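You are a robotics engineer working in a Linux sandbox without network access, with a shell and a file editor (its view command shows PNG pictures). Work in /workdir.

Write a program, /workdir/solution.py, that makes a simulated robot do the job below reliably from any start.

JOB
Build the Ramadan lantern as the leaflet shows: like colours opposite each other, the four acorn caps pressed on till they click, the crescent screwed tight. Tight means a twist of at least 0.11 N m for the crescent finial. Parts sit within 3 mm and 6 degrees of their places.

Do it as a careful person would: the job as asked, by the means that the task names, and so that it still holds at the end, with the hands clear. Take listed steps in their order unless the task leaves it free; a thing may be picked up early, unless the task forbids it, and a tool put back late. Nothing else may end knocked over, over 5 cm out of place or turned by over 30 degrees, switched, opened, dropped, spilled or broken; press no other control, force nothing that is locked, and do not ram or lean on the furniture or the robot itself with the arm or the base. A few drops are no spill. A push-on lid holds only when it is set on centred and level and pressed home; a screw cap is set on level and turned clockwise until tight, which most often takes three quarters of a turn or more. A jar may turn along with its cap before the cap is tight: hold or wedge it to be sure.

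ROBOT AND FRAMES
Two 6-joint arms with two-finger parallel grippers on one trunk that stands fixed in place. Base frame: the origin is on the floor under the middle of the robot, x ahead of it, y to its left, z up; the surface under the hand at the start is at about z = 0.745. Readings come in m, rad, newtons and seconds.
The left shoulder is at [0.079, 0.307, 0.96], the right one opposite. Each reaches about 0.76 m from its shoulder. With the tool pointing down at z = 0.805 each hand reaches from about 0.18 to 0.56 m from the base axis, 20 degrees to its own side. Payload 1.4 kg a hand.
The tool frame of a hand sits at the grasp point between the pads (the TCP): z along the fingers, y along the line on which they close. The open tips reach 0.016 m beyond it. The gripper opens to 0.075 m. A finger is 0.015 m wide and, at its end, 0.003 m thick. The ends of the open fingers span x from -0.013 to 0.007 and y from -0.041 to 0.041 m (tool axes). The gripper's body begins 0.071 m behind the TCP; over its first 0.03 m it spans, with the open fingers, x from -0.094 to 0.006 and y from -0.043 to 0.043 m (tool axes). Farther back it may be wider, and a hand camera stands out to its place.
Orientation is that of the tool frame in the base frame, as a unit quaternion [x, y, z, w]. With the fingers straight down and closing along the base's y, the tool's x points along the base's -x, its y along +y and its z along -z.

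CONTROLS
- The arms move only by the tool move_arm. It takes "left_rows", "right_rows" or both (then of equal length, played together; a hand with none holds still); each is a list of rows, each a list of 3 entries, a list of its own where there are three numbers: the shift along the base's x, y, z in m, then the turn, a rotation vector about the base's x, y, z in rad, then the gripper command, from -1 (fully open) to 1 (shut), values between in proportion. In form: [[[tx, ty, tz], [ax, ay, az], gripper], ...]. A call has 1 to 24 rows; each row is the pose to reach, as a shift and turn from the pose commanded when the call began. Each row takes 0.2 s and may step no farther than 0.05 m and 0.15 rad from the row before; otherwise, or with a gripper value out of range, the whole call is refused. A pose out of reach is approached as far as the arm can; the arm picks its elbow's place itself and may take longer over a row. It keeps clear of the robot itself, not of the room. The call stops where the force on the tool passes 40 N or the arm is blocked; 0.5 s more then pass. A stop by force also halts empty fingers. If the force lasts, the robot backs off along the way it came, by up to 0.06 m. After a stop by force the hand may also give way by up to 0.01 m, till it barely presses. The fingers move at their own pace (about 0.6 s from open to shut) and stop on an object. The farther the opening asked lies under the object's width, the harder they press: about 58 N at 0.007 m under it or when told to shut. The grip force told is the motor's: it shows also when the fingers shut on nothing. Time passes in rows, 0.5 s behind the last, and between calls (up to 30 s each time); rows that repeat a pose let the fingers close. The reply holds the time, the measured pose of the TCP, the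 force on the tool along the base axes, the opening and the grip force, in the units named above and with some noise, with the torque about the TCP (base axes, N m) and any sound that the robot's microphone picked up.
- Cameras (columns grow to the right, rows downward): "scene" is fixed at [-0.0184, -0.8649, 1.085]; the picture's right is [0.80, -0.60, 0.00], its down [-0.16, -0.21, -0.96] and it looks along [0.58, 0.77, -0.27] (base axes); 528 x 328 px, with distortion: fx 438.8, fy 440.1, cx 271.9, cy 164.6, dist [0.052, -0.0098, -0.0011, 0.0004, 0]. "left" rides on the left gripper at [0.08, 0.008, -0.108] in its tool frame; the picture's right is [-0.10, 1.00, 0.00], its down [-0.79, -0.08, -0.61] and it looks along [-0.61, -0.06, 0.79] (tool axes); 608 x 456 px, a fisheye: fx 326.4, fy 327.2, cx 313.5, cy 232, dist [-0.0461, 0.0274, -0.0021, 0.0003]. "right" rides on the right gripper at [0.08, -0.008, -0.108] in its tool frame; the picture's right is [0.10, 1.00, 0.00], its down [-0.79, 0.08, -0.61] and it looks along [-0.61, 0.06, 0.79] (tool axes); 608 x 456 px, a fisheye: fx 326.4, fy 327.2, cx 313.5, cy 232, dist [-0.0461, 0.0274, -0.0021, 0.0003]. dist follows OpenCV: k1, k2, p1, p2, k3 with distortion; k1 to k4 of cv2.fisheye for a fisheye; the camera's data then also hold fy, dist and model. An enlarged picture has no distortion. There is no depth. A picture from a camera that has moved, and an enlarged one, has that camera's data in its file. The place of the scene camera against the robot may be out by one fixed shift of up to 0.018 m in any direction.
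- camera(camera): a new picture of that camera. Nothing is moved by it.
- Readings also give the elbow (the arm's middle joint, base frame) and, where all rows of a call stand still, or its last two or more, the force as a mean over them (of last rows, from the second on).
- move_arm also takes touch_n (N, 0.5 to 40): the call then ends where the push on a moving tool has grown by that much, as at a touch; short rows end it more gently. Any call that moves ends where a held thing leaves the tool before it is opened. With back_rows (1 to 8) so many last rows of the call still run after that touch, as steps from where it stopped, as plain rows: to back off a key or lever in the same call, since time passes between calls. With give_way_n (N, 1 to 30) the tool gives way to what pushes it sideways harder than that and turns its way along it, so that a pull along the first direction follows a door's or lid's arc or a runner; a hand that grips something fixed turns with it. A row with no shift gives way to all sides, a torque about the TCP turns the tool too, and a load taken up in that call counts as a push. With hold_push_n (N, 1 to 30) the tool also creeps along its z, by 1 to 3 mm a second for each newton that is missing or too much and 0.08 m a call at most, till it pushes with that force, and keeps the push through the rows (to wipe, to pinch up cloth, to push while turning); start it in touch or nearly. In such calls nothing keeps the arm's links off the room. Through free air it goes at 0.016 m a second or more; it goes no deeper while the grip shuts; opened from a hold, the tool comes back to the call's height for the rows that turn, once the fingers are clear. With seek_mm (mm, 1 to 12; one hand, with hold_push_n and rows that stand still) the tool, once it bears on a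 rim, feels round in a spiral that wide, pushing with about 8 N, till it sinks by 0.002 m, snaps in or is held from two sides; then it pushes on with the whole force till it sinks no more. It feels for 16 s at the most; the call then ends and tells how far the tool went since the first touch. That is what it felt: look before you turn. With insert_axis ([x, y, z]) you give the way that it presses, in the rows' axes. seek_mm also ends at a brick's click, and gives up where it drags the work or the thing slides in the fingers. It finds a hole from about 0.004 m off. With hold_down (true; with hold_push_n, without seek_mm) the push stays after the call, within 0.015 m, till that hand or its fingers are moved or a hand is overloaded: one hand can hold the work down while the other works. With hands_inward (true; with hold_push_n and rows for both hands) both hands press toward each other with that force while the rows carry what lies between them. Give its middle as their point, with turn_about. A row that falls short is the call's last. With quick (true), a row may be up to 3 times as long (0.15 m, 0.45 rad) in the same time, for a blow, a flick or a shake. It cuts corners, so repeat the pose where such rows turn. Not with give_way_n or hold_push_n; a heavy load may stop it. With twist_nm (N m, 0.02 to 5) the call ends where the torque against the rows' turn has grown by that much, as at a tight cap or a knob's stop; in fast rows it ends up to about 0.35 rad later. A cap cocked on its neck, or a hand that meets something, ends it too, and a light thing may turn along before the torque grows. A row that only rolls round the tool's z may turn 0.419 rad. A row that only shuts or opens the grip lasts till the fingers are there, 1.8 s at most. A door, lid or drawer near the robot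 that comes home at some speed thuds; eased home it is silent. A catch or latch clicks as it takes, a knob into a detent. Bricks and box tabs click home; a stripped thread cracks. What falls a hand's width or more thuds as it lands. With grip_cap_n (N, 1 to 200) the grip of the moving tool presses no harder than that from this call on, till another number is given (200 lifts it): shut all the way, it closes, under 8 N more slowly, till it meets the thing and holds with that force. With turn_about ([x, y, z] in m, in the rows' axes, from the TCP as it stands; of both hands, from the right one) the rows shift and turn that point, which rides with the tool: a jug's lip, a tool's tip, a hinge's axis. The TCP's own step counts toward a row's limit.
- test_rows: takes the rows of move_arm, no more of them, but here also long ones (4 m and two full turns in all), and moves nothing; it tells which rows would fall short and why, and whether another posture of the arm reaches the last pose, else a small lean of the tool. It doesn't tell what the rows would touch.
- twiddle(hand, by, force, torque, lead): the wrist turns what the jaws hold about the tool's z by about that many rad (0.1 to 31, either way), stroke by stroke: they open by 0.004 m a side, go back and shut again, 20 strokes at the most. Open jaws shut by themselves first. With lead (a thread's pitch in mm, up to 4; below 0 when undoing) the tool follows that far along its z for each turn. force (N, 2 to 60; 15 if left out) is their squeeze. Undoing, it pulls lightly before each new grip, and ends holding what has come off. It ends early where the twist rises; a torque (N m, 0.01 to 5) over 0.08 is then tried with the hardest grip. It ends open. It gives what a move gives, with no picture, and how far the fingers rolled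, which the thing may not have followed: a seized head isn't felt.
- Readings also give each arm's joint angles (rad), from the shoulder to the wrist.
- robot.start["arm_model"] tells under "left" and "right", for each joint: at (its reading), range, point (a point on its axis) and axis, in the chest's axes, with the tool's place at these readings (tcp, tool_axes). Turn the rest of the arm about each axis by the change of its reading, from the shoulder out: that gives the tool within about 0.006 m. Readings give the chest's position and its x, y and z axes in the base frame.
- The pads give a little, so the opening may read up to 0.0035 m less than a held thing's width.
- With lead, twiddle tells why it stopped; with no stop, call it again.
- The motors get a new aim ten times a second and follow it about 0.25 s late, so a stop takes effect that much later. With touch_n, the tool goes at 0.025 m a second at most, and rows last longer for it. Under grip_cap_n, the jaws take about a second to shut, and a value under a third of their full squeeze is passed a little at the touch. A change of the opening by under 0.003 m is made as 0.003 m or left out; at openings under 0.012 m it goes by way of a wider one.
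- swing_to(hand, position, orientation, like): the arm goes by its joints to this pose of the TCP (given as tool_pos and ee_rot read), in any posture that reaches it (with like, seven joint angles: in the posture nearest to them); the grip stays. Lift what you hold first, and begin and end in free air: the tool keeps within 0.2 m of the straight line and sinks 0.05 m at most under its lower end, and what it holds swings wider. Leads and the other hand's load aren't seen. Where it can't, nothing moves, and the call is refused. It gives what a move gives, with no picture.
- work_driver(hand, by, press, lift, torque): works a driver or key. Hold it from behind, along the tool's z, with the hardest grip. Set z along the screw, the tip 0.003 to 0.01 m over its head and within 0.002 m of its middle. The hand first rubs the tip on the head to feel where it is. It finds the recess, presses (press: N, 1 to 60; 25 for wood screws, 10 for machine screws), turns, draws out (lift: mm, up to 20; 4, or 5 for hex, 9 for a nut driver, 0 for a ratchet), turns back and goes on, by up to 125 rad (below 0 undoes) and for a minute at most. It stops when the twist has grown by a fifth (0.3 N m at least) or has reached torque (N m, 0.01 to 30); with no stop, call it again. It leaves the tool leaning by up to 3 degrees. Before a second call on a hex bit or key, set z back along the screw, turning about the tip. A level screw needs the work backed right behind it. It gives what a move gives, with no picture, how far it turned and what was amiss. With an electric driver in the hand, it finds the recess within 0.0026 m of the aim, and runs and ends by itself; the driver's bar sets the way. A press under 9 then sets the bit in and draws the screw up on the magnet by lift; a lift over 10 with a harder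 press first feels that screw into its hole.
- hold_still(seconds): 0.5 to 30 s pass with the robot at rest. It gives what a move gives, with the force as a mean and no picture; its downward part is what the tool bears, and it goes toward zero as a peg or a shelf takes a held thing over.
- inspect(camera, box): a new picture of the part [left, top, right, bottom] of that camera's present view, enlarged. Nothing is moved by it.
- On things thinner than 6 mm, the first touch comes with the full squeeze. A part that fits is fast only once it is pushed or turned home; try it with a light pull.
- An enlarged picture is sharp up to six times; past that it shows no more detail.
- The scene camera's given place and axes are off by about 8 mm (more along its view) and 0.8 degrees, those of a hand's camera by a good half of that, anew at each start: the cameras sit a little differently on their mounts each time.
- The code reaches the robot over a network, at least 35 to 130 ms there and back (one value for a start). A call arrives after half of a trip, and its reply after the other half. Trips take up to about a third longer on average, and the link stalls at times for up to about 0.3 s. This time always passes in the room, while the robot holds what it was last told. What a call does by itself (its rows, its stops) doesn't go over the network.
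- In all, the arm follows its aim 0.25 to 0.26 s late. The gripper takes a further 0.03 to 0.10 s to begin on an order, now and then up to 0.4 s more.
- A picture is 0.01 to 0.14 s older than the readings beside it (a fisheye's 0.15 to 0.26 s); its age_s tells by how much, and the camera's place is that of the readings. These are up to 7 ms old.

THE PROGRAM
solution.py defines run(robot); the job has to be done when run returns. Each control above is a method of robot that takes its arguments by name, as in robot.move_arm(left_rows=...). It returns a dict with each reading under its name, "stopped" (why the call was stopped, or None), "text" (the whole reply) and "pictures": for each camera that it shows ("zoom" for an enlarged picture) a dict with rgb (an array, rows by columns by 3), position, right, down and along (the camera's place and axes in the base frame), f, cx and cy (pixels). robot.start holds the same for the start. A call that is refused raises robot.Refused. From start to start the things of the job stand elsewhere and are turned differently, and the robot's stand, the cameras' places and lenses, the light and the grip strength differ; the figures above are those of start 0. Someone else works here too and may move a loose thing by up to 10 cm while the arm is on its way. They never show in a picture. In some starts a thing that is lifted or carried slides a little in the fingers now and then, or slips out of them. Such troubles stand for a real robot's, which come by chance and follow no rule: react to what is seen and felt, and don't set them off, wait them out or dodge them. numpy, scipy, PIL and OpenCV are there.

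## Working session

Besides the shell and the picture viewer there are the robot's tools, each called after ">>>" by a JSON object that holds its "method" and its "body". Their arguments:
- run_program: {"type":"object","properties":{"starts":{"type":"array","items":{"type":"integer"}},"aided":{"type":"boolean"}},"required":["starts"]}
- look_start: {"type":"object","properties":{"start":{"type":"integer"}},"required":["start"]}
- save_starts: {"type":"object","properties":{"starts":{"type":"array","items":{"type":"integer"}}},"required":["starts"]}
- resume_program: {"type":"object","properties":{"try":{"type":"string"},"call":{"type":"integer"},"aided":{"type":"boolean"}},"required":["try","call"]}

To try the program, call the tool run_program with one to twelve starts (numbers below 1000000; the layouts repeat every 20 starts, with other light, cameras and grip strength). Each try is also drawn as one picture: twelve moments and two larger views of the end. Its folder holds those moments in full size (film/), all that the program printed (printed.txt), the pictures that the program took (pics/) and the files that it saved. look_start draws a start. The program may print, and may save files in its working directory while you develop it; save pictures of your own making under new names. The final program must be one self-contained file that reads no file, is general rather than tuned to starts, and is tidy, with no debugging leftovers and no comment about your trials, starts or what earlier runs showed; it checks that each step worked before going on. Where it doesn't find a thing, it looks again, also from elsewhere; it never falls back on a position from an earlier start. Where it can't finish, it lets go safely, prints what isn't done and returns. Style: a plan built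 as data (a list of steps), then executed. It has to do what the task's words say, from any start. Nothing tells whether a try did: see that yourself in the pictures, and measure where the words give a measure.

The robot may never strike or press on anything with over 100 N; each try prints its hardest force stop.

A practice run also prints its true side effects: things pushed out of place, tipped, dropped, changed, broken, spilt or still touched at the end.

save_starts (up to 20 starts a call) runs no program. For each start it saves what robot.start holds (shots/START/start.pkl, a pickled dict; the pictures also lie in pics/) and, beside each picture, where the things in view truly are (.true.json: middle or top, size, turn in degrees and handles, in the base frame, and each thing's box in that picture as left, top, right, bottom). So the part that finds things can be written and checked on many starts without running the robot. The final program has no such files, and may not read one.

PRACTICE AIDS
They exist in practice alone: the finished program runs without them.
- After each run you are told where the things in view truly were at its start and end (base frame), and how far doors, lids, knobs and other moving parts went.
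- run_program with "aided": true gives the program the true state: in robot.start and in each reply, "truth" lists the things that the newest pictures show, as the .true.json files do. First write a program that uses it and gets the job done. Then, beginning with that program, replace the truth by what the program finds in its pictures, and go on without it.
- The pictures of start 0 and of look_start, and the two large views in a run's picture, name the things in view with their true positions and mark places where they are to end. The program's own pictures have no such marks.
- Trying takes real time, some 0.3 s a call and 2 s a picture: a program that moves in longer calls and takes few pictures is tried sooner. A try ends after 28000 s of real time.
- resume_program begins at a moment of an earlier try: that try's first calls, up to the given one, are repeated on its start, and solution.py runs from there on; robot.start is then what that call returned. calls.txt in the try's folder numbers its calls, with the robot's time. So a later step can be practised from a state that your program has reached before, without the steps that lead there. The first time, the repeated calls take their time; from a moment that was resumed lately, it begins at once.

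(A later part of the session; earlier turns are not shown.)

```bash
cd /workdir && cat src/30_vision.py src/40_arm.py src/50_calib.py
```

```text
# ---------------------------------------------------------------------------- pictures

WOOD, GREY, BRASS, RED, GREEN, PALE, UNSEEN = range(7)
USUAL_WOOD = np.array([4.42, 0.38, 0.47])


def camera_pose(shot):
    pose = shift(*shot["position"])
    pose[:3, :3] = Rotation.from_matrix(np.array([shot["right"], shot["down"], shot["along"]]).T).as_matrix()
    return pose


class Picture:
    """One picture of a hand camera, with the state of its arm."""

    def __init__(self, shot, model, joints, strain, gap, wood=USUAL_WOOD):
        self.shot, self.joints, self.strain, self.wood = shot, joints, strain, wood
        self.rgb = np.asarray(shot["rgb"])
        self.gripper = gripper_shape(gap, camera=False)
        self.place(model)

    def place(self, model):
        self.tool = model.tool(self.joints, self.strain)
        self.camera = self.tool @ model.mount

    @cached_property
    def features(self):
        """Log brightness, redness and yellowness, which the strength of the light leaves alone."""
        logs = np.log(cv2.GaussianBlur(self.rgb.astype(np.float32), (0, 0), 0.8) + 12)
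        return np.dstack([logs.mean(2), 1.5 * (logs[..., 0] - logs[..., 1]), 1.5 * (logs[..., 1] - logs[..., 2])])

    def measure_wood(self):
        woodlike = (np.abs(self.features - USUAL_WOOD) < (0.8, 0.22, 0.27)).all(2)
        if woodlike.sum() > 10000:
            self.wood = np.median(self.features[woodlike], axis=0)
        return self.wood

    @cached_property
    def materials(self):
        """Labels each pixel by its colour, which is judged against that of the table's wood."""
        light, red, yellow = np.moveaxis(self.features - self.wood, 2, 0)
        hue, warmth = red - yellow, red + yellow
        tests = {RED: hue > 0.24, GREEN: (hue < -0.25) & (red < -0.45), BRASS: (hue < -0.25) & (yellow > -0.1),
                 UNSEEN: (light < -0.75) | (warmth > 0.35), PALE: (red < -0.17) & (light + 0.8 * warmth > -0.22),
                 GREY: warmth < -0.45}
        return np.select(list(tests.values()), list(tests), WOOD).astype(np.uint8)

    def project(self, points):
        """Pixels of world points; far outside the picture for points that are not in front of the lens."""
        local = apply(inverse(self.camera), points)
        across, depth = local[..., :2], local[..., 2]
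        if self.shot.get("model") == "fisheye":
            radius = np.linalg.norm(across, axis=-1) + 1e-12
            angle = np.arctan2(radius, depth).clip(max=1.5)
            scale = angle * np.polyval([*self.shot["dist"][3::-1], 1], angle ** 2) / radius
        else:
            scale = 1 / np.maximum(depth, 1e-4)
        focal = self.shot["f"], self.shot.get("fy", self.shot["f"])
        return across * scale[..., None] * focal + (self.shot["cx"], self.shot["cy"])

    def contains(self, pixels, margin=3):
        return ((pixels > margin) & (pixels < np.array(self.rgb.shape[1::-1]) - 1 - margin)).all(-1)

    def edges(self, shape, pose, others=()):
        """The shape's visible edge points: in the world, in pixels, their outward normals there, and outline flags."""
        eye = self.camera[:3, 3]
        rows = shape.edges(apply(inverse(pose), eye))
        points = apply(pose, rows[:, :3])
        pixels = self.project(points)
        seen = self.contains(pixels)
        for other, place in [(self.gripper, self.tool), *others]:
            local = inverse(place)
            seen[seen] = ~other.hides(apply(local, points[seen]), apply(local, eye))
        rows, points, pixels = rows[seen], points[seen], pixels[seen]
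        along, outward = [self.project(points + 1e-4 * rows[:, i:i + 3] @ pose[:3, :3].T) - pixels for i in (3, 6)]
        normals = unit(along[:, ::-1] * [1, -1])
        normals *= np.where((normals * outward).sum(1) < 0, -1, 1)[:, None]
        return points, pixels, normals, rows[:, 9] > 0

    def slopes(self, points, normals, pivot):
        """How far each edge point moves along its normal (pixels) as the thing is nudged about the pivot."""
        pixels = self.project(points)
        by_shift = np.stack([((self.project(points + 1e-5 * axis) - pixels) * normals).sum(1) for axis in np.eye(3)], 1) / 1e-5
        return np.c_[by_shift, np.cross(points - pivot, by_shift)]

    def contrasts(self, pixels, normals, reach):
        """The steps of the features along each normal, from -reach to reach pixels."""
        line = pixels[:, None] + np.arange(-reach - 1, reach + 2)[:, None] * normals[:, None]
        total = 0
        for aside in range(-2, 3):
            grid = (line + aside * normals[:, None, ::-1] * [1, -1]).astype(np.float32)
            total = total + cv2.remap(self.features, grid, None, cv2.INTER_LINEAR, borderMode=cv2.BORDER_REPLICATE)
        return (total[:, 2:] - total[:, :-2]) / 10

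    def plausible(self, pixels, normals, reach, outline, colour):
        """How well the colours on either side suit an edge of the thing, from -reach to reach pixels."""
        line = (pixels[:, None] + np.arange(-reach - 4, reach + 5)[:, None] * normals[:, None]).astype(np.float32)
        share = ndimage.uniform_filter1d(cv2.remap((self.materials == colour).astype(np.float32), line, None, cv2.INTER_LINEAR), 5)
        inside, outside = share[:, :-8], share[:, 8:]
        return np.where(outline[:, None], (0.35 + 0.65 * inside) * (1 - 0.35 * outside), 0.35 + 0.325 * (inside + outside))

    def tinted(self, shape, pose, others, colour):
        """The share of the shape's visible edges that have the colour beside them."""
        columns, rows = self.edges(shape, pose, others)[1].astype(int).T
        return ndimage.maximum_filter(self.materials == colour, 7)[rows, columns].sum() / max(1, len(rows))


@dataclass
class Fit:
    """A shape's pose as fitted to a picture; quality is about the share of its edges that were found."""
    pose: np.ndarray
    quality: float = 0.0
    covariance: np.ndarray = field(default_factory=lambda: np.eye(6))
    count: int = 0
    surprise: float = 0.0

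    def merit(self):
        return self.quality - 0.002 * self.surprise ** 2


def spread(across, up, tip, yaw):
    """The square root of a pose's covariance, from millimetres and degrees."""
    return np.diag([across * MM, across * MM, up * MM, tip * DEG, tip * DEG, yaw * DEG])


def spread_about(frame, pose, millimetres, degrees):
    """The same for a pose that may be off by shifts along, and turns about, the axes of another frame."""
    axes, lever = frame[:3, :3], pose[:3, 3] - frame[:3, 3]
    root = np.block([[axes, np.cross(axes.T, lever).T], [np.zeros((3, 3)), axes]])
    return root * np.r_[np.array(millimetres) * MM, np.array(degrees) * DEG]


def edge_peaks(contrasts):
    """Places and weights of the candidate edges along each search line."""
    strength = np.linalg.norm(contrasts, axis=2)
    before, middle, after = strength[:, :-2], strength[:, 1:-1], strength[:, 2:]
    peak = np.where((middle > before) & (middle >= after), middle, 0)
    reach = peak.shape[1] // 2
    places = np.arange(-reach, reach + 1) + (peak > 0) * 0.5 * (before - after) / np.minimum(before - 2 * middle + after, -1e-9)
    return places, peak ** 2 / (peak ** 2 + 0.03 ** 2) * peak / (peak.max(1, keepdims=True) + 1e-9)


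def edge_shares(slopes):
    """How much each edge point counts: the more, the fewer others tell the same about the pose."""
    slopes = slopes * np.repeat([MM, DEG], 3)
    leverage = (slopes @ np.linalg.inv(slopes.T @ slopes + np.eye(6)) * slopes).sum(1)
    shares = (leverage / leverage.sum() + 1 / len(slopes)).clip(max=0.08)
    return shares / shares.sum()


def search_edges(weights, shares, slopes, offset, scale, random):
    """The change of pose, in units of its spread, that lays most of the edges on edges of the picture."""
    reach = weights.shape[1] // 2
    guesses = np.vstack([np.zeros(6), random.normal(size=(3000, 6)) * scale])
    blur = max(1.5, scale * np.sqrt((slopes ** 2).sum(1).mean()) / 4)
    keep = np.searchsorted(np.cumsum(shares), (np.arange(300) + 0.5) / 300)
    weights, slopes = weights[keep], slopes[keep]
    while True:
        table = ndimage.gaussian_filter1d(ndimage.maximum_filter1d(weights, int(blur) | 1, axis=1), blur / 2, axis=1)
        table -= table.mean(1, keepdims=True)
        table[:, [0, -1]] = 0
        columns = (np.rint(guesses @ slopes.T) + reach).clip(0, 2 * reach).astype(int)
        scores = table[np.arange(len(table)), columns].mean(1) - 0.002 * ((guesses + offset) ** 2).sum(1)
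        best = guesses[np.argsort(-scores)[:60]]
        if blur <= 1.5:
            return best[0]
        blur = max(1.5, 0.7 * blur)
        root = np.linalg.cholesky(np.linalg.inv(1.5 * slopes.T @ slopes / len(slopes) / blur ** 2 + np.eye(6) / (0.4 * scale) ** 2))
        guesses = np.vstack([best, np.repeat(best, 25, 0) + random.normal(size=(1500, 6)) @ root.T])


def fit_once(picture, shape, pose, guess, root, others, colour, scales, random):
    """Searches from one starting pose, over so many spreads in each round."""
    for scale in scales:
        points, pixels, normals, outline = picture.edges(shape, pose, others)
        if len(points) < 12:
            return Fit(guess, covariance=root @ root.T)
        raw = picture.slopes(points, normals, pose[:3, 3])
        slopes, shares = raw @ root, edge_shares(raw)
        offset = np.linalg.solve(root, difference(pose, guess))
        reach = int(np.clip(3 * scale * np.sqrt((slopes ** 2).sum(1).mean()), 6, 90))
        places, weights = edge_peaks(picture.contrasts(pixels, normals, reach + 1))
        change = np.zeros(6)
        if scale:
            suited = 1 if colour is None else picture.plausible(pixels, normals, reach, outline, colour)
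            change = search_edges(weights * suited, shares, slopes, offset, scale, random)
        for width in (3, 2.5, 2, 2, 1.5, 1.5) if scale else (2, 1.5, 1.5, 1.2, 1.2):
            misses = places - (slopes @ change)[:, None]
            votes = weights * np.exp(-0.5 * (misses / width) ** 2)
            support = votes.sum(1)
            trust = support / (support + 0.15) * shares * min(0.25 * len(points), 12 * len(points) ** 0.25)
            miss = (votes * misses).sum(1) / (support + 1e-9)
            normal = (slopes.T * trust) @ slopes + np.eye(6)
            change = change + np.linalg.solve(normal, slopes.T @ (trust * miss) - change - offset)
        pose = nudged(pose, root @ change)
    return Fit(pose, support @ shares, root @ np.linalg.inv(normal) @ root.T, len(points), np.linalg.norm(change + offset))


def fit_shape(picture, shape, guess, root, others=(), colour=None, tries=3):
    """Fits the shape's edges to the picture; root is the square root of the guess's covariance."""
    random = np.random.default_rng(0)
    starts = [guess] + [nudged(guess, root @ random.normal(size=6) * 0.7) for _ in range(tries - 1)]
    best = max((fit_once(picture, shape, start, guess, root, others, colour, (1, 0.25, 0, 0), random) for start in starts),
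               key=Fit.merit)
    again = [fit_once(picture, shape, best.pose, guess, root, others, None, (scale, 0, 0), random) for scale in (0.5, 0.2)]
    best = max([best] + again, key=Fit.merit)
    if colour not in (None, PALE):   # white takes on the tint of what is near
        best.quality *= min(1, picture.tinted(shape, best.pose, others, colour) / 0.2)
    return best
# ---------------------------------------------------------------------------- arms

FRICTION_BAND = np.array([6, 17, -12, 10, 11, 9]) * 1e-3
USUAL_LAG = np.array([0, 0.3, 3, -2, 0, 0]) * 1e-3
ROWS_PER_CALL = 24
UP, NO_PUSH = np.array([0.0, 0.0, 1.0]), np.zeros(3)


class Arm:
    """One arm with its camera. It is commanded by joint angles and steered by true poses of the tool."""

    def __init__(self, robot, name):
        self.robot, self.name = robot, name
        self.side = 1 if name == "right" else -1
        self.shoulder = shift(SHOULDER_X, -self.side * SHOULDER_Y, SHOULDER_Z)
        self.note(robot.start)
        self.lens = robot.start["pictures"][name]
        self.model = ArmModel(self.shoulder, inverse(self.nominal(self.joints)) @ camera_pose(self.lens))
        self.goal = self.command = self.joints
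        self.command_known = False
        self.gap = FULL_GAP
        self.lag = USUAL_LAG
        self.push = NO_PUSH
        self.weight, self.weight_at = 0.0, np.zeros(3)
        self.wood = USUAL_WOOD
        self.heard = ""
        self.held = None         # the part in the hand, with its pose in the tool's frame
        self.grip = None         # how it was taken
        self.way_out = None      # while the hand is down among things: the height at which it is free again

    def nominal(self, joints):
        """The tool pose as the robot itself reckons it."""
        return self.shoulder @ joint_frames(joints)[-1]

    def note(self, reply):
        """Keeps a reply's readings; the tool's position makes the rounded joint angles finer."""
        q = reply[f"{self.name}_joint angles"]
        joints = np.array([self.side * q[0], q[1], q[3], q[4], self.side * (q[5] - np.pi / 2), self.side * q[6]])
        places = self.nominal(joints + np.vstack([np.zeros(6), 1e-5 * np.eye(6)]))[:, :3, 3]
        slopes = (places[1:] - places[0]).T / 1e-5
        miss = reply[f"{self.name}_tool_pos"] - places[0]
        self.joints = joints + slopes.T @ np.linalg.solve(slopes @ slopes.T + 0.1 * np.eye(3), miss)
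        self.width = reply[f"{self.name}_grip_width"]
        self.reply = reply

    @property
    def tool(self):
        return self.model.tool(self.joints, self.command - self.joints)

    @property
    def aim(self):
        """The pose at which the tool is meant to be."""
        return self.model.tool(self.goal)

    @property
    def shape(self):
        """The hand with what it holds."""
        if self.held:
            return gripper_shape(self.width).add(self.held.kind.shape, self.held.pose)
        return gripper_shape(max(self.gap, self.width))

    def take_command(self):
        """Makes the robot's commanded pose a known one, at the arm's present posture. Needs free air."""
        pose = self.nominal(self.joints)
        try:
            reply = self.robot.swing_to(hand=self.name, position=pose[:3, 3].tolist(),
                                        orientation=Rotation.from_matrix(pose[:3, :3]).as_quat().tolist())
        except self.robot.Refused:
            return
        self.goal = self.command = self.joints
        self.command_known = not reply["stopped"]
        self.note(reply)

    def play(self, commands, **options):
        """Sends joint commands, one a row. Returns why the robot stopped, or None."""
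        grip = float(np.clip(1 - 2 * self.gap / FULL_GAP, -1, 1))
        for first in range(0, len(commands), ROWS_PER_CALL):
            batch = np.array(commands[first:first + ROWS_PER_CALL])
            changes = difference(self.nominal(batch), self.nominal(self.command))
            rows = [[change[:3].tolist(), change[3:].tolist(), grip] for change in changes]
            self.note(self.robot.move_arm(**{f"{self.name}_rows": rows}, **options))
            self.heard += str(self.reply.get("heard", ""))
            short = "out of reach" in self.reply["text"]
            stop = self.reply["stopped"] or ("it fell short" if short and np.abs(batch[-1] - self.joints).max() > 0.04 else None)
            self.command_known &= not (stop or short)
            self.command = batch[-1]
            if stop:
                self.goal = self.command = self.joints
                return stop
        return None

    def follow(self, postures, push=NO_PUSH, swing=0.0):
        """Goes through the postures, a row each, bearing the load and pushing with a force."""
        lead = strain_for(postures, self.weight * UP, self.weight_at) + strain_for(postures, push, np.zeros(3))
        self.goal = postures[-1]
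        stop = self.play(postures + lead + swing - self.lag)
        if stop:
            raise Trouble(f"the {self.name} arm was stopped: {stop}")

    def travel(self, postures, speed=1.0):
        """A brisk move through free air, in rows as long as is allowed, easing in and out."""
        corners = np.vstack([self.goal, postures])
        fine = np.vstack([corners[:1]] + [np.linspace(a, b, 13)[1:] for a, b in zip(corners, corners[1:])])
        poses = self.nominal(fine)
        steps = difference(poses[1:], poses[:-1])
        effort = np.maximum(np.linalg.norm(steps[:, :3], axis=1) / 0.044, np.linalg.norm(steps[:, 3:], axis=1) / 0.13)
        done = np.r_[0, np.cumsum(effort / speed + 1e-9)]
        shares = np.r_[0.5, np.ones(max(0, int(np.ceil(done[-1] - 1.2)))), 0.5, 0.2]
        marks = np.cumsum(shares) / shares.sum() * done[-1]
        self.follow(np.stack([np.interp(marks, done, fine[:, j]) for j in range(6)], 1))

    def shake_through(self, poses, rest=0, push=None):
        """Follows the poses, a row each, and stays on the last for some rows more. The push changes gradually.

        The commands swing to and fro across the joints' friction, so that no joint sticks short of its goal.
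        """
        postures = self.model.joints(np.concatenate([poses, np.repeat(poses[-1:], rest + 1, 0)]))
        if joint_room(postures).min() < -0.01:
            raise Trouble(f"a pose is out of the {self.name} arm's reach")
        swing = np.r_[np.full(len(poses), 1.25), np.linspace(1.3, 0.6, rest), 0]
        swing = np.outer(swing * (-1) ** np.arange(len(swing))[::-1], FRICTION_BAND)
        swing += 0.5 * np.abs(FRICTION_BAND) * np.tanh(np.diff(postures, axis=0, prepend=[self.goal]) / 0.003)
        before, self.push = self.push, self.push if push is None else push
        ramp = (np.arange(1, len(swing) + 1) / max(1, np.linalg.norm(self.push - before) / 1.5)).clip(max=1)
        self.follow(postures, before + np.outer(ramp, self.push - before), swing)

    def glide(self, goal, step=5 * MM, rest=7, push=NO_PUSH):
        """An exact move on a straight line."""
        change = difference(goal, self.aim)
        count = max(np.linalg.norm(change[:3]) / step, np.linalg.norm(change[3:]) / min(0.08, 8 * step),
                    np.linalg.norm(push - self.push) / 1.5 - rest)
        self.shake_through(between(self.aim, goal, int(count) + 1), rest, push)

    def settle(self, goal, within=1.0 * MM, step=8 * MM):
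        """Brings the tool to a pose in free air, and learns how far the joints rest from their commands."""
        for _ in range(3):
            self.glide(goal, step, rest=8)
            late = self.joints - self.goal
            self.lag = self.lag + 0.15 * late + 0.6 * (late - late.clip(-0.006, 0.006))
            if np.linalg.norm(difference(self.tool, goal)[:3] * [1, 1, 0.5]) < within:
                return

    def twist(self, poses, torque):
        """Turns through the poses, a row each. Returns whether the torque against the turn has grown by that much."""
        postures = self.model.joints(poses)
        lead = strain_for(postures, self.push, np.zeros(3))
        lead += 0.7 * np.abs(FRICTION_BAND) * np.tanh(np.diff(postures, axis=0, prepend=postures[:1]) / 0.001)
        self.goal = postures[-1]
        stop = self.play(postures + lead - self.lag, twist_nm=torque)
        if stop and "twist" not in stop and "torque" not in stop:
            raise Trouble(f"the {self.name} arm was stopped: {stop}")
        return bool(stop)

    def relax(self):
        """Takes all push off the tool, where it stands."""
        self.goal, self.push = self.joints, NO_PUSH
        self.play(np.linspace(self.command, self.joints, int(np.abs(self.joints - self.command).max() / 0.03) + 2)[1:])

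    def set_gap(self, gap, rows=1):
        self.gap = float(np.clip(gap, 0, FULL_GAP))
        self.play([self.command] * rows)

    def look(self, points=None):
        """A picture; given world points, an enlarged one of the part of the view that holds them."""
        if points is None:
            shot = self.robot.camera(camera=self.name)["pictures"][self.name]
        else:
            pixels = Picture(self.lens, self.model, self.joints, 0.0, self.gap).project(points)
            size = np.array(self.lens["rgb"].shape[1::-1])
            low, high = pixels.min(0).clip(0, size), pixels.max(0).clip(0, size)
            half = np.clip((high - low).max() / 2, 60, 200)
            centre = ((low + high) / 2).clip(half, size - half)
            box = np.r_[centre - half, centre + half].astype(int).tolist()
            shot = self.robot.inspect(camera=self.name, box=box)["pictures"]["zoom"]
        joints = solve_joints(inverse(self.shoulder) @ camera_pose(shot) @ inverse(self.model.nominal_mount))
        picture = Picture(shot, self.model, joints, self.command - joints, self.width, self.wood)
        if points is None:
            self.wood = picture.measure_wood()
        return picture

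    def viewpoint(self, target, distance, heading, tilt, lean=0.0, above=10 * DEG):
        """Tool pose(s) that show the target at that distance and that angle above the middle of the picture."""
        frame = tool_frame(heading, tilt, lean)
        sight = self.model.mount @ turn(X, above) @ shift(z=distance)
        return shift(*target) @ frame @ shift(*-np.moveaxis(sight[..., :3, 3], -1, 0))

    def bearing(self, point):
        """The direction from the shoulder to a point."""
        return np.arctan2(point[1] - self.shoulder[1, 3], point[0] - self.shoulder[0, 3])
# ---------------------------------------------------------------------------- calibration

VIEW_NOISE = spread(0.25, 0.25, 0.08, 0.08) ** 2


class Calibration:
    """Works out an arm's errors from many sightings of the lantern's base, which stands still and level."""

    def __init__(self, arm, base):
        self.arm, self.base = arm, base
        self.values = np.zeros(36)
        self.covariance = np.eye(36)
        self.sightings = []

    def model(self, values):
        return self.arm.model.with_errors(ArmModel.USUAL + ArmModel.SPREAD * values.reshape(6, 6))

    def misses(self, joints, strains, seen):
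        """How far from its place the model puts the base in each view, and how that changes with the errors."""
        rows = []
        for values in self.values + np.vstack([np.zeros(36), 1e-3 * np.eye(36)]):
            model = self.model(values)
            rows.append(difference(model.tool(joints, strains) @ model.mount @ seen, self.base))
        return rows[0], np.stack([(row - rows[0]) / 1e-3 for row in rows[1:]], -1)

    def doubts(self, joints):
        """Covariances of the base's pose as it will appear from these postures."""
        seen = inverse(self.arm.model.tool(joints) @ self.arm.model.mount) @ self.base
        slopes = self.misses(joints, 0.0, seen)[1]
        return slopes @ self.covariance @ np.swapaxes(slopes, 1, 2) + VIEW_NOISE

    def add(self, picture, fit):
        """Takes in one more sighting and returns how many of all agree with the new model."""
        weight = np.linalg.cholesky(np.linalg.inv(4 * fit.covariance + VIEW_NOISE)).T
        self.sightings.append((picture.joints, picture.strain, inverse(picture.camera) @ fit.pose, weight))
        joints, strains, seen, weights = map(np.array, zip(*self.sightings))
        for attempt in range(4):
            misses, slopes = self.misses(joints, strains, seen)
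            misses, slopes = (weights @ misses[..., None])[..., 0], weights @ slopes
            squares = (misses ** 2).sum(1)
            trust = np.sqrt(1 / (1 + (attempt > 0) * squares / 30))
            misses, slopes = (misses * trust[:, None]).ravel(), (slopes * trust[:, None, None]).reshape(-1, 36)
            self.covariance = np.linalg.inv(slopes.T @ slopes + np.eye(36))
            self.values = self.values - self.covariance @ (slopes.T @ misses + self.values)
        self.arm.model = self.model(self.values)
        return int((squares < 30).sum())
```

```bash
cd /workdir && cat src/55_survey.py src/57_kinds.py src/60_room.py
```

```text
# ---------------------------------------------------------------------------- finding things

AREA_LOW, AREA_SIZE = np.array([0.12, -0.78]), np.array([0.72, 1.56])
TRAY_FLOOR = 5 * MM


@dataclass
class Table:
    """The table's near and side edges, and its trays as (pose, half sizes)."""
    near: float = 0.2
    right: float = -0.45
    left: float = 0.45
    trays: list = field(default_factory=list)

    def holds(self, points, margin=0.0):
        x, y = points[..., 0], points[..., 1]
        return (x > self.near + margin) & (y > self.right + margin) & (y < self.left - margin)

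    def floor(self, points, margin=0.0):
        """The height of what lies under the points."""
        on_tray = np.zeros(points.shape[:-1], bool)
        for pose, half in self.trays:
            on_tray |= (np.abs((points[..., :2] - pose[:2, 3]) @ pose[:2, :2]) < half + margin).all(-1)
        return TABLE_Z + TRAY_FLOOR * on_tray


class Survey:
    """Finds things by their colour and bulk in wide pictures taken from several places."""

    def __init__(self, pictures, table=None):
        self.pictures, self.table = pictures, Table()
        self.labels = [picture.materials.copy() for picture in pictures]
        for picture, labels in zip(pictures, self.labels):
            self.blank(picture, labels, picture.gripper, picture.tool, 9)
        self.table = table or self.map_table()
        if self.table:
            self.blank_room()

    @staticmethod
    def blank(picture, labels, shape, pose, margin):
        for _, corners in shape.blocks:
            corners = apply(pose, corners[::1 + len(corners) // 50])
            pixels = picture.project(((corners[:, None] + corners) / 2).reshape(-1, 3))
            hull = cv2.convexHull(pixels.round().astype(np.int32))
            cv2.fillConvexPoly(labels, hull, UNSEEN)
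            cv2.polylines(labels, [hull], True, UNSEEN, 2 * margin + 1)

    def blank_room(self):
        corners = np.c_[rectangle(self.table.near, 1.2, self.table.right, self.table.left), np.full(4, TABLE_Z)]
        border = np.vstack([np.linspace(a, b, 40) for a, b in zip(corners, np.roll(corners, -1, 0))])
        for picture, labels in zip(self.pictures, self.labels):
            top = cv2.fillPoly(np.zeros_like(labels), [picture.project(border).round().astype(np.int32)], 1)
            labels[top == 0] = UNSEEN

    def explain(self, shape, pose):
        """Leaves a thing that is known out of what follows."""
        for picture, labels in zip(self.pictures, self.labels):
            self.blank(picture, labels, shape, pose, 2)

    def votes(self, height, cell, colours, contrary):
        """For each cell of a grid at that height over the floor: how many views show the colours, and how many the contrary."""
        coarse = np.round(AREA_SIZE / cell / 4).astype(int)
        places = AREA_LOW + (np.moveaxis(np.indices(coarse), 0, -1) + 0.5) * 4 * cell
        points = np.dstack([places, self.table.floor(places) + height])
        size = tuple(4 * coarse[::-1])
        code = np.zeros((UNSEEN + 1, 2), np.float32)
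        code[colours, 0] = code[contrary, 1] = 1
        total = 0
        for picture, labels in zip(self.pictures, self.labels):
            pixels = cv2.resize(picture.project(points).astype(np.float32), size)
            nearness = (0.7 - np.linalg.norm(points - picture.camera[:3, 3], axis=2)) / 0.25
            weight = cv2.resize(nearness.clip(0, 1).astype(np.float32), size)
            total = total + cv2.remap(code[labels], pixels, None, cv2.INTER_LINEAR) * weight[..., None]
        return total[..., 0], total[..., 1]

    def map_table(self):
        """The table with its trays; None if too little of it is in view."""
        cell = 3 * MM
        wood, grey = self.votes(2 * MM, cell, [WOOD], [GREY])
        regions, count = ndimage.label(ndimage.binary_opening(wood > grey + 0.05, iterations=2))
        sizes = np.bincount(regions.ravel(), minlength=2)[1:] * cell ** 2
        if sizes.max() < 0.08:
            return None
        top = cv2.fillConvexPoly(np.zeros(wood.shape, np.uint8),
                                 cv2.convexHull(np.argwhere(regions == sizes.argmax() + 1)[:, ::-1].astype(np.int32)), 1)
        near = int(np.percentile(top[:, top.any(0)].argmax(0), 50))
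        band = top[near + 15:near + 120]
        right, left = np.median(band.argmax(1)), band.shape[1] - np.median(band[:, ::-1].argmax(1))
        table = Table(AREA_LOW[0] + near * cell, AREA_LOW[1] + right * cell, AREA_LOW[1] + left * cell)
        regions, count = ndimage.label(ndimage.binary_opening((grey > wood) & ndimage.binary_erosion(top, iterations=6), iterations=3))
        for index in range(1, count + 1):
            cells = np.argwhere(regions == index).astype(np.float32)
            centre, size, angle = cv2.minAreaRect(cells)
            if len(cells) * cell ** 2 > 0.03 and len(cells) > 0.6 * size[0] * size[1]:
                pose = shift(*(AREA_LOW + (np.array(centre) + 0.5) * cell), TABLE_Z) @ turn(Z, angle * DEG)
                table.trays.append((pose, np.array(size) * cell / 2))
        return table

    def find(self, kind, count, least=0.22):
        """The likeliest places of a kind of thing, best first, as (score, pose). Its first resting pose is the usual one."""
        found = []
        for rest in kind.rests if count > 0 else ():
            heights, inside, outside = stencil(kind.shape, rest)
            reach = np.linalg.norm(inside[:, :2], axis=1).max()
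            cell = 2 * MM if reach < 0.05 else 3 * MM if reach < 0.1 else 6 * MM
            votes = [self.votes(height, cell, [kind.colour], [WOOD, GREY]) for height in heights]
            pad = int(np.linalg.norm(outside[:, :2], axis=1).max() / cell + reach / cell) + 2
            filled = np.pad([(yes - no) / (yes + no + 0.7) for yes, no in votes], ((0, 0), (pad, pad), (pad, pad)))
            hollow = np.linalg.norm(inside[:, :2], axis=1).min()
            near = ndimage.maximum_filter(filled[np.bincount(inside[:, 2].astype(int)).argmax()], 2 * int(hollow / cell) + 1)
            cells = np.argwhere(near[pad:-pad, pad:-pad] > 0.1)
            cells = cells[self.table.holds(AREA_LOW + cells * cell)] + pad
            if not len(cells):
                continue
            period = kind.period if rest[2, 2] > 0.99 else 2 * np.pi
            yaws = np.arange(0, period, min(1.5 * cell / reach, 0.2)) if period else [0.0]
            flat, centres = filled.ravel(), np.ravel_multi_index((0, *cells.T), filled.shape)
            points = np.vstack([inside, outside])
            signs = np.r_[np.full(len(inside), 1 / len(inside)), np.full(len(outside), -0.4 / len(outside))]
            scores = np.zeros((len(yaws), len(cells)))
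            for row, yaw in enumerate(yaws):
                steps = np.rint(points[:, :2] @ turn(Z, yaw)[:2, :2].T / cell).astype(int)
                offsets = (points[:, 2].astype(int) * filled.shape[1] + steps[:, 0]) * filled.shape[2] + steps[:, 1]
                scores[row] = flat[centres[:, None] + offsets] @ signs
            best = scores.max(0)
            for index in np.argsort(-best)[:400]:
                place = AREA_LOW + (cells[index] - pad + 0.5) * cell
                pose = shift(*place, self.table.floor(place)) @ turn(Z, yaws[scores[:, index].argmax()]) @ rest
                found.append((best[index] - 0.15 * (rest is not kind.rests[0]), pose))
        chosen = []
        for score, pose in sorted(found, key=lambda entry: -entry[0]):
            if score > least and len(chosen) < count and all(
                    np.linalg.norm(kind.middle(pose) - kind.middle(other)) > kind.spacing for _, other in chosen):
                chosen.append((score, pose))
        return chosen


def stencil(shape, rest):
    """Some levels through a resting shape, with points (x, y, level's number) on its surface and points beside it."""
    random = np.random.default_rng(0)
    skin = apply(rest, random.permutation(shape.skin))
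    heights = np.unique((np.percentile(skin[:, 2], [7, 25, 45, 65, 88]) / (3 * MM)).round().clip(0.5)) * 3 * MM
    gaps = np.abs(skin[:, 2:] - heights)
    inside = np.c_[skin[:, :2], gaps.argmin(1)][gaps.min(1) < 3 * MM][:120]
    margin = 3 * MM + 0.01 * np.ptp(skin, axis=0).max()
    beside = random.uniform(skin[:, :2].min(0) - 4 * margin, skin[:, :2].max(0) + 4 * margin, (8000, 2))
    levels = random.integers(len(heights), size=len(beside))
    local = apply(inverse(rest), np.c_[beside, heights[levels]])
    distance = shape.distance(local)
    over = shape.hides(local, apply(inverse(rest), np.array([0, 0, -10.0])))
    return heights, inside, np.c_[beside, levels][(distance > margin) & (distance < 3 * margin) & ~over][:80]
# ---------------------------------------------------------------------------- the parts

@dataclass(eq=False)
class Grip:
    """The tool's pose in a part's frame, with the part's width there and how far out on the pads it lies."""
    pose: np.ndarray
    width: float
    pad: float
    cost: float = 0.0

    @property
    def opening(self):
        return min(FULL_GAP, max(self.width + 13 * MM, 18 * MM))

    def closed_on(self, width):
        """Whether fingers that have shut to this width have the part between them."""
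        return max(self.width - 3.5 * MM, 1 * MM) < width < self.width + 2.5 * MM

    @cached_property
    def fingers(self):
        return fingers_shape(self.opening)


def grips(contact, width, pad, tilts, best=0, across=0, lean=0, cost=0.0):
    """Grips on one point of a part, from several tilts; the fingers close along its y, turned by across and lean."""
    return [Grip(shift(*np.array(contact) * MM) @ tool_frame(across * DEG, tilt * DEG, lean * DEG) @ shift(z=-pad * MM),
                 width * MM, pad * MM, cost + abs(tilt - best) / 100) for tilt in tilts]


@dataclass(eq=False)
class Kind:
    """A kind of thing. It looks the same after a turn by period about its z (0: after any turn)."""
    name: str
    colour: int
    shape: Shape
    period: float
    count: int
    spacing: float
    rests: list
    grips: list = field(default_factory=list)
    weight: float = 0.0
    reversible: bool = False

    @cached_property
    def centre(self):
        return (self.shape.corners.min(0) + self.shape.corners.max(0)) / 2

    @cached_property
    def flat(self):
        return np.ptp(self.shape.corners, axis=0).min() < 4 * MM

    def middle(self, pose):
        return apply(pose, self.centre)

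    def ways_to_rest(self, place, yaw=0.0):
        """The poses in which the thing can rest at a place, a twelfth of a turn apart."""
        spans = [max(self.period, 0.01) if rest[2, 2] > 0.99 else 2 * np.pi for rest in self.rests]
        return np.concatenate([shift(*place) @ turn(Z, yaw + np.arange(0, span - 0.005, 30 * DEG)) @ rest
                               for rest, span in zip(self.rests, spans)])

    def alike(self, pose):
        """The poses in which the thing fills the same room. Among those of a round one are the level ones."""
        if not self.period:
            pose = pose @ turn(Z, np.arctan2(pose[2, 1], pose[2, 0]))
        poses = pose @ turn(Z, np.arange(0, 2 * np.pi - 0.01, self.period or 15 * DEG))
        if self.reversible:
            poses = np.concatenate([poses, poses @ shift(*2 * self.centre) @ turn(X, np.pi)])
        return poses


def resting(shape, orientation):
    """The pose in which a shape, turned so, lies on the plane z = 0 around the origin."""
    corners = apply(orientation, shape.corners)
    low, high = corners.min(0), corners.max(0)
    return shift(-(low[0] + high[0]) / 2, -(low[1] + high[1]) / 2, -low[2]) @ orientation


def part(name, colour, shape, period, count, spacing, orientations, all_grips, weight, reversible=False):
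    rests = [resting(shape, each) for each in orientations]
    return Kind(name, colour, shape, period * DEG, count, spacing * MM, rests, all_grips, weight, reversible)


UPRIGHT, LYING = np.eye(4), turn(X, 90 * DEG)
LEAFLET = Kind("leaflet", PALE, leaflet_shape(), 80 * DEG, 1, 0.2, [turn(Z, -40 * DEG)])   # it faces the robot
BASE = Kind("base", BRASS, base_shape(), np.pi / 2, 1, 0.1, [UPRIGHT],
            [grip for across in range(0, 360, 45) for grip in grips((ROD_OFFSET, ROD_OFFSET, 75), 4.8, 2, (0, 15, 30), across=across)])
HOLDER = part("candle holder", BRASS, holder_shape(), 0, 1, 30, [UPRIGHT],
              grips((0, 0, 14.5), 40, 11.5, range(-30, 46, 5)), 0.7)
CANDLE = part("candle", PALE, candle_shape(), 0, 1, 25, [UPRIGHT, LYING],
              grips((0, 0, 37), 30, 8, range(-30, 71, 10)), 0.35)
PILLAR = part("pillar", BRASS, pillar_shape(), 90, 4, 16, [UPRIGHT, LYING],
              grips((0, 0, 82), 15.6, 4, range(-20, 51, 10)) + grips((0, 0, 82), 15.6, 12, (65, 75, 85)), 1.4, reversible=True)
PANE_GRIPS = grips((0, 0, 76), 3, 5, range(-30, 41, 10))
RED_PANE = part("red pane", RED, pane_shape(), 180, 2, 40, [UPRIGHT, LYING], PANE_GRIPS, 0.3, reversible=True)
GREEN_PANE = part("green pane", GREEN, RED_PANE.shape, 180, 2, 40, [UPRIGHT, LYING], PANE_GRIPS, 0.3, reversible=True)
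TOP = part("top plate", BRASS, top_shape(), 90, 1, 80, [UPRIGHT],
           grips((0, 0, 11.5), 55.8, 10.5, range(-20, 41, 10)), 0.8)
PRESSING_GRIPS = grips((0, 0, 9), 14.9, 12, range(-10, 31, 10))
SIDE_GRIPS = grips((0, 0, 9), 14.9, 12, range(60, 131, 5), best=70)
CAP = part("acorn cap", BRASS, cap_shape(), 0, 4, 13, [LYING, UPRIGHT],
           PRESSING_GRIPS + SIDE_GRIPS + grips((0, 0, 9), 14.9, 12, range(-130, -49, 10), best=-55, cost=0.5)
           + grips((0, 0, 9), 14.9, 14.5, (-110, -90, -70, 70, 90, 110), cost=1)
           + [grip for lean in (90, -90) for grip in grips((0, 0, 10), 20, 12, [0], lean=lean, cost=2)], 0.1)
DOME = part("dome", BRASS, dome_shape(), 90, 1, 40, [UPRIGHT],
            grips((0, 0, 10), 58, 10, range(-20, 41, 10)), 0.8)
CRESCENT = part("crescent", BRASS, crescent_shape(), 180, 1, 25, [turn(X, 100 * DEG)],
                grips((0, 0, 6), 16.9, 12, range(80, 141, 5), best=90, across=90)
                + grips((0, 0, 6), 16.9, 12, range(-130, -59, 5), best=-65, across=90, cost=0.3), 0.2)
TURNING_GRIPS = [grips((0, 0, 22.5 + tilt / 15), 5, 14, [tilt])[0] for tilt in range(0, 71, 10)]
LARGEST_FIRST = (TOP, DOME, RED_PANE, GREEN_PANE, PILLAR, HOLDER, CANDLE, CRESCENT, CAP)
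# ---------------------------------------------------------------------------- keeping clear

FAR = 30 * MM
WRIST_RADIUS = 48 * MM
FOREARM = Shape().slab(rectangle(-110, 50, -50, 50), -50, 330)
ARM_STAND = Shape().slab(ring(70, 12), -70, 50).slab(rectangle(-60, 85, -300, 300), -220, -65)


class Obstacles:
    """What a moving hand has to keep clear of: the table top, the room beside the table, and the given bodies."""

    def __init__(self, table, bodies):
        self.table = table
        self.clouds = [apply(pose, shape.skin) for shape, pose in bodies]
        self.lows = np.array([cloud.min(0) for cloud in self.clouds]).reshape(-1, 3)
        self.highs = np.array([cloud.max(0) for cloud in self.clouds]).reshape(-1, 3)

    def within(self, low, high):
        near = np.flatnonzero(((self.highs > low) & (self.lows < high)).all(1))
        points = np.vstack([np.zeros((0, 3))] + [self.clouds[index] for index in near])
        return points[((points > low) & (points < high)).all(1)]

    def headroom(self, body, tool):
        corners = apply(tool, body.corners)
        return (corners[:, 2] - self.table.floor(corners)).min()

    def clearance(self, body, tool):
        """The least distance, up to FAR, of a body in the tool's frame from all but the table top."""
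        corners = apply(tool, body.corners)
        least = min(FAR, self.table.left + 0.015 - corners[:, 1].max(), corners[:, 1].min() - self.table.right + 0.015)
        points = apply(inverse(tool), self.within(corners.min(0) - FAR, corners.max(0) + FAR))
        for planes, ends in body.blocks if len(points) else ():
            near = points[((points > ends.min(0) - least) & (points < ends.max(0) + least)).all(1)]
            if len(near):
                least = min(least, (near @ planes[:, :3].T + planes[:, 3]).max(1).min())
        return least

    def arm_clearance(self, arm, joints):
        """The same for the wrist and the forearm."""
        elbow, pitch, wrist = arm.model.frames(joints)[2:5, :3, 3]
        centres = np.array([wrist, pitch, 0.7 * pitch + 0.3 * elbow])
        least = min(FAR + WRIST_RADIUS, self.table.left + 0.015 - centres[:, 1].max(), centres[:, 1].min() - self.table.right + 0.015)
        points = self.within(centres.min(0) - FAR - WRIST_RADIUS, centres.max(0) + FAR + WRIST_RADIUS)
        if len(points):
            least = min(least, np.linalg.norm(points[:, None] - centres, axis=2).min())
        return least - WRIST_RADIUS

    def room(self, arm, body, joints):
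        """The least distance of the whole hand and forearm from anything."""
        tool = arm.model.frames(joints)[-1]
        return min(self.clearance(body, tool), self.headroom(body, tool), self.arm_clearance(arm, joints))


def rise(arm, joints, height):
    """Postures that lift the tool by that height, drawing it back where the arm would not reach."""
    tool = arm.model.tool(joints)
    inward = unit(arm.shoulder[:2, 3] - tool[:2, 3])
    heights = np.arange(0.02, height + 0.001, 0.02)
    backs = np.arange(0, 0.2, 0.01)[:, None]
    postures = arm.model.joints(shift(backs * inward[0], backs * inward[1], heights) @ tool) if len(heights) else np.zeros((1, 0, 6))
    first = (postures[..., 2] > min(0.65, joints[2])).argmax(0)
    return np.vstack([joints, postures[first, np.arange(len(heights))].clip(JOINT_LOW + 0.02, JOINT_HIGH - 0.02)])


def find_way(arm, body, goal, obstacles):
    """Postures that lead to the goal posture, over or round whatever is in between; None if there is no way."""
    ups, downs = rise(arm, arm.goal, 0.22), rise(arm, goal, 0.22)
    ends = [obstacles.room(arm, body, joints) for joints in (arm.goal, goal)]
    random = np.random.default_rng(0)
    heights = sorted(itertools.product((0, 2, 4, 6, 8, 11), repeat=2), key=sum)
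    for trial in range(len(heights) + 400):
        up, down = heights[trial] if trial < len(heights) else random.integers(0, 8, 2)
        via = np.zeros((0, 6))
        if trial >= len(heights):
            via = (ups[up] + downs[down]) / 2 + random.normal(size=(1, 6)) * min(0.6, trial / 400)
        way = np.vstack([ups[:up + 1], via.clip(JOINT_LOW + 0.1, JOINT_HIGH - 0.1), downs[down::-1]])
        if not joint_room(way[1:]).min() > -0.01:
            continue
        lengths = np.r_[0, np.cumsum(np.linalg.norm(np.diff(way, axis=0) * [0.45, 0.45, 0.35, 0.25, 0.2, 0.12], axis=1))]
        marks = np.linspace(0, lengths[-1], int(lengths[-1] / 0.015) + 2)
        samples = np.stack([np.interp(marks, lengths, way[:, j]) for j in range(6)], 1)
        growth = 0.1 if trial < len(heights) else 0.05
        needed = np.minimum(np.minimum(ends[0] + growth * marks, ends[1] + growth * marks[::-1]) - 4 * MM, 24 * MM)
        if all(obstacles.room(arm, body, samples[i]) > needed[i] for i in random.permutation(len(marks))):
            return way[1:]
    return None


@dataclass(eq=False)
class Hold:
    """One way to have a part in the hand at a place."""
    cost: float
    arm: Arm
    grip: Grip
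    pose: np.ndarray

    @property
    def tool(self):
        return self.pose @ self.grip.pose


def lifts(height):
    """Moves that raise a pose by up to that height."""
    return shift(z=np.linspace(0, height, int(height / 0.022) + 2))


def best_hold(arm, grip, poses, moves, obstacles, slack=0.0):
    """The easiest hold on a part in any of these poses that allows all the moves; None if there is none."""
    tools = moves[:, None] @ poses @ grip.pose
    postures = solve_joints(inverse(arm.model.stand) @ tools) - arm.model.errors[0]
    rooms = joint_room(postures).min(0) + 15 * slack
    costs = 0.05 / rooms.clip(0.01) + 0.2 * postures[0, :, 4] ** 2 + 3 * np.abs(tools[0, :, 2, 1])
    best = None
    for index in sorted(np.flatnonzero((rooms > 0.06) & (tools[0, :, 2, 2] < 0.3)), key=costs.__getitem__):
        if best and costs[index] + 0.3 > best.cost:
            break
        fingers = palm = FAR
        for tool, joints in zip(tools[:, index], postures[:, index]):
            fingers = min(fingers, obstacles.headroom(grip.fingers, tool) * 3 + 2 * MM + slack)
            palm = min(palm, obstacles.headroom(PALM, tool))
            if fingers > 0.7 * MM and palm > 4 * MM:
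                fingers = min(fingers, obstacles.clearance(grip.fingers, tool) + slack)
                palm = min(palm, obstacles.clearance(PALM, tool) + slack, obstacles.arm_clearance(arm, joints) + slack)
            if fingers < 0.7 * MM or palm < 4 * MM:
                break
        else:
            cost = costs[index] + 1.5 * MM / fingers + 7 * MM / palm
            if not best or cost < best.cost:
                best = Hold(cost, arm, grip, poses[index])
    return best


def best_pair(takes, gives):
    """The cheapest two holds with the same arm and grip, as (cost, take, give)."""
    pairs = [(take.cost + give.cost + take.grip.cost, take, give) for take in takes for give in gives
             if take.arm is give.arm and take.grip is give.grip]
    return min(pairs, key=lambda pair: pair[0], default=(np.inf, None, None))
```

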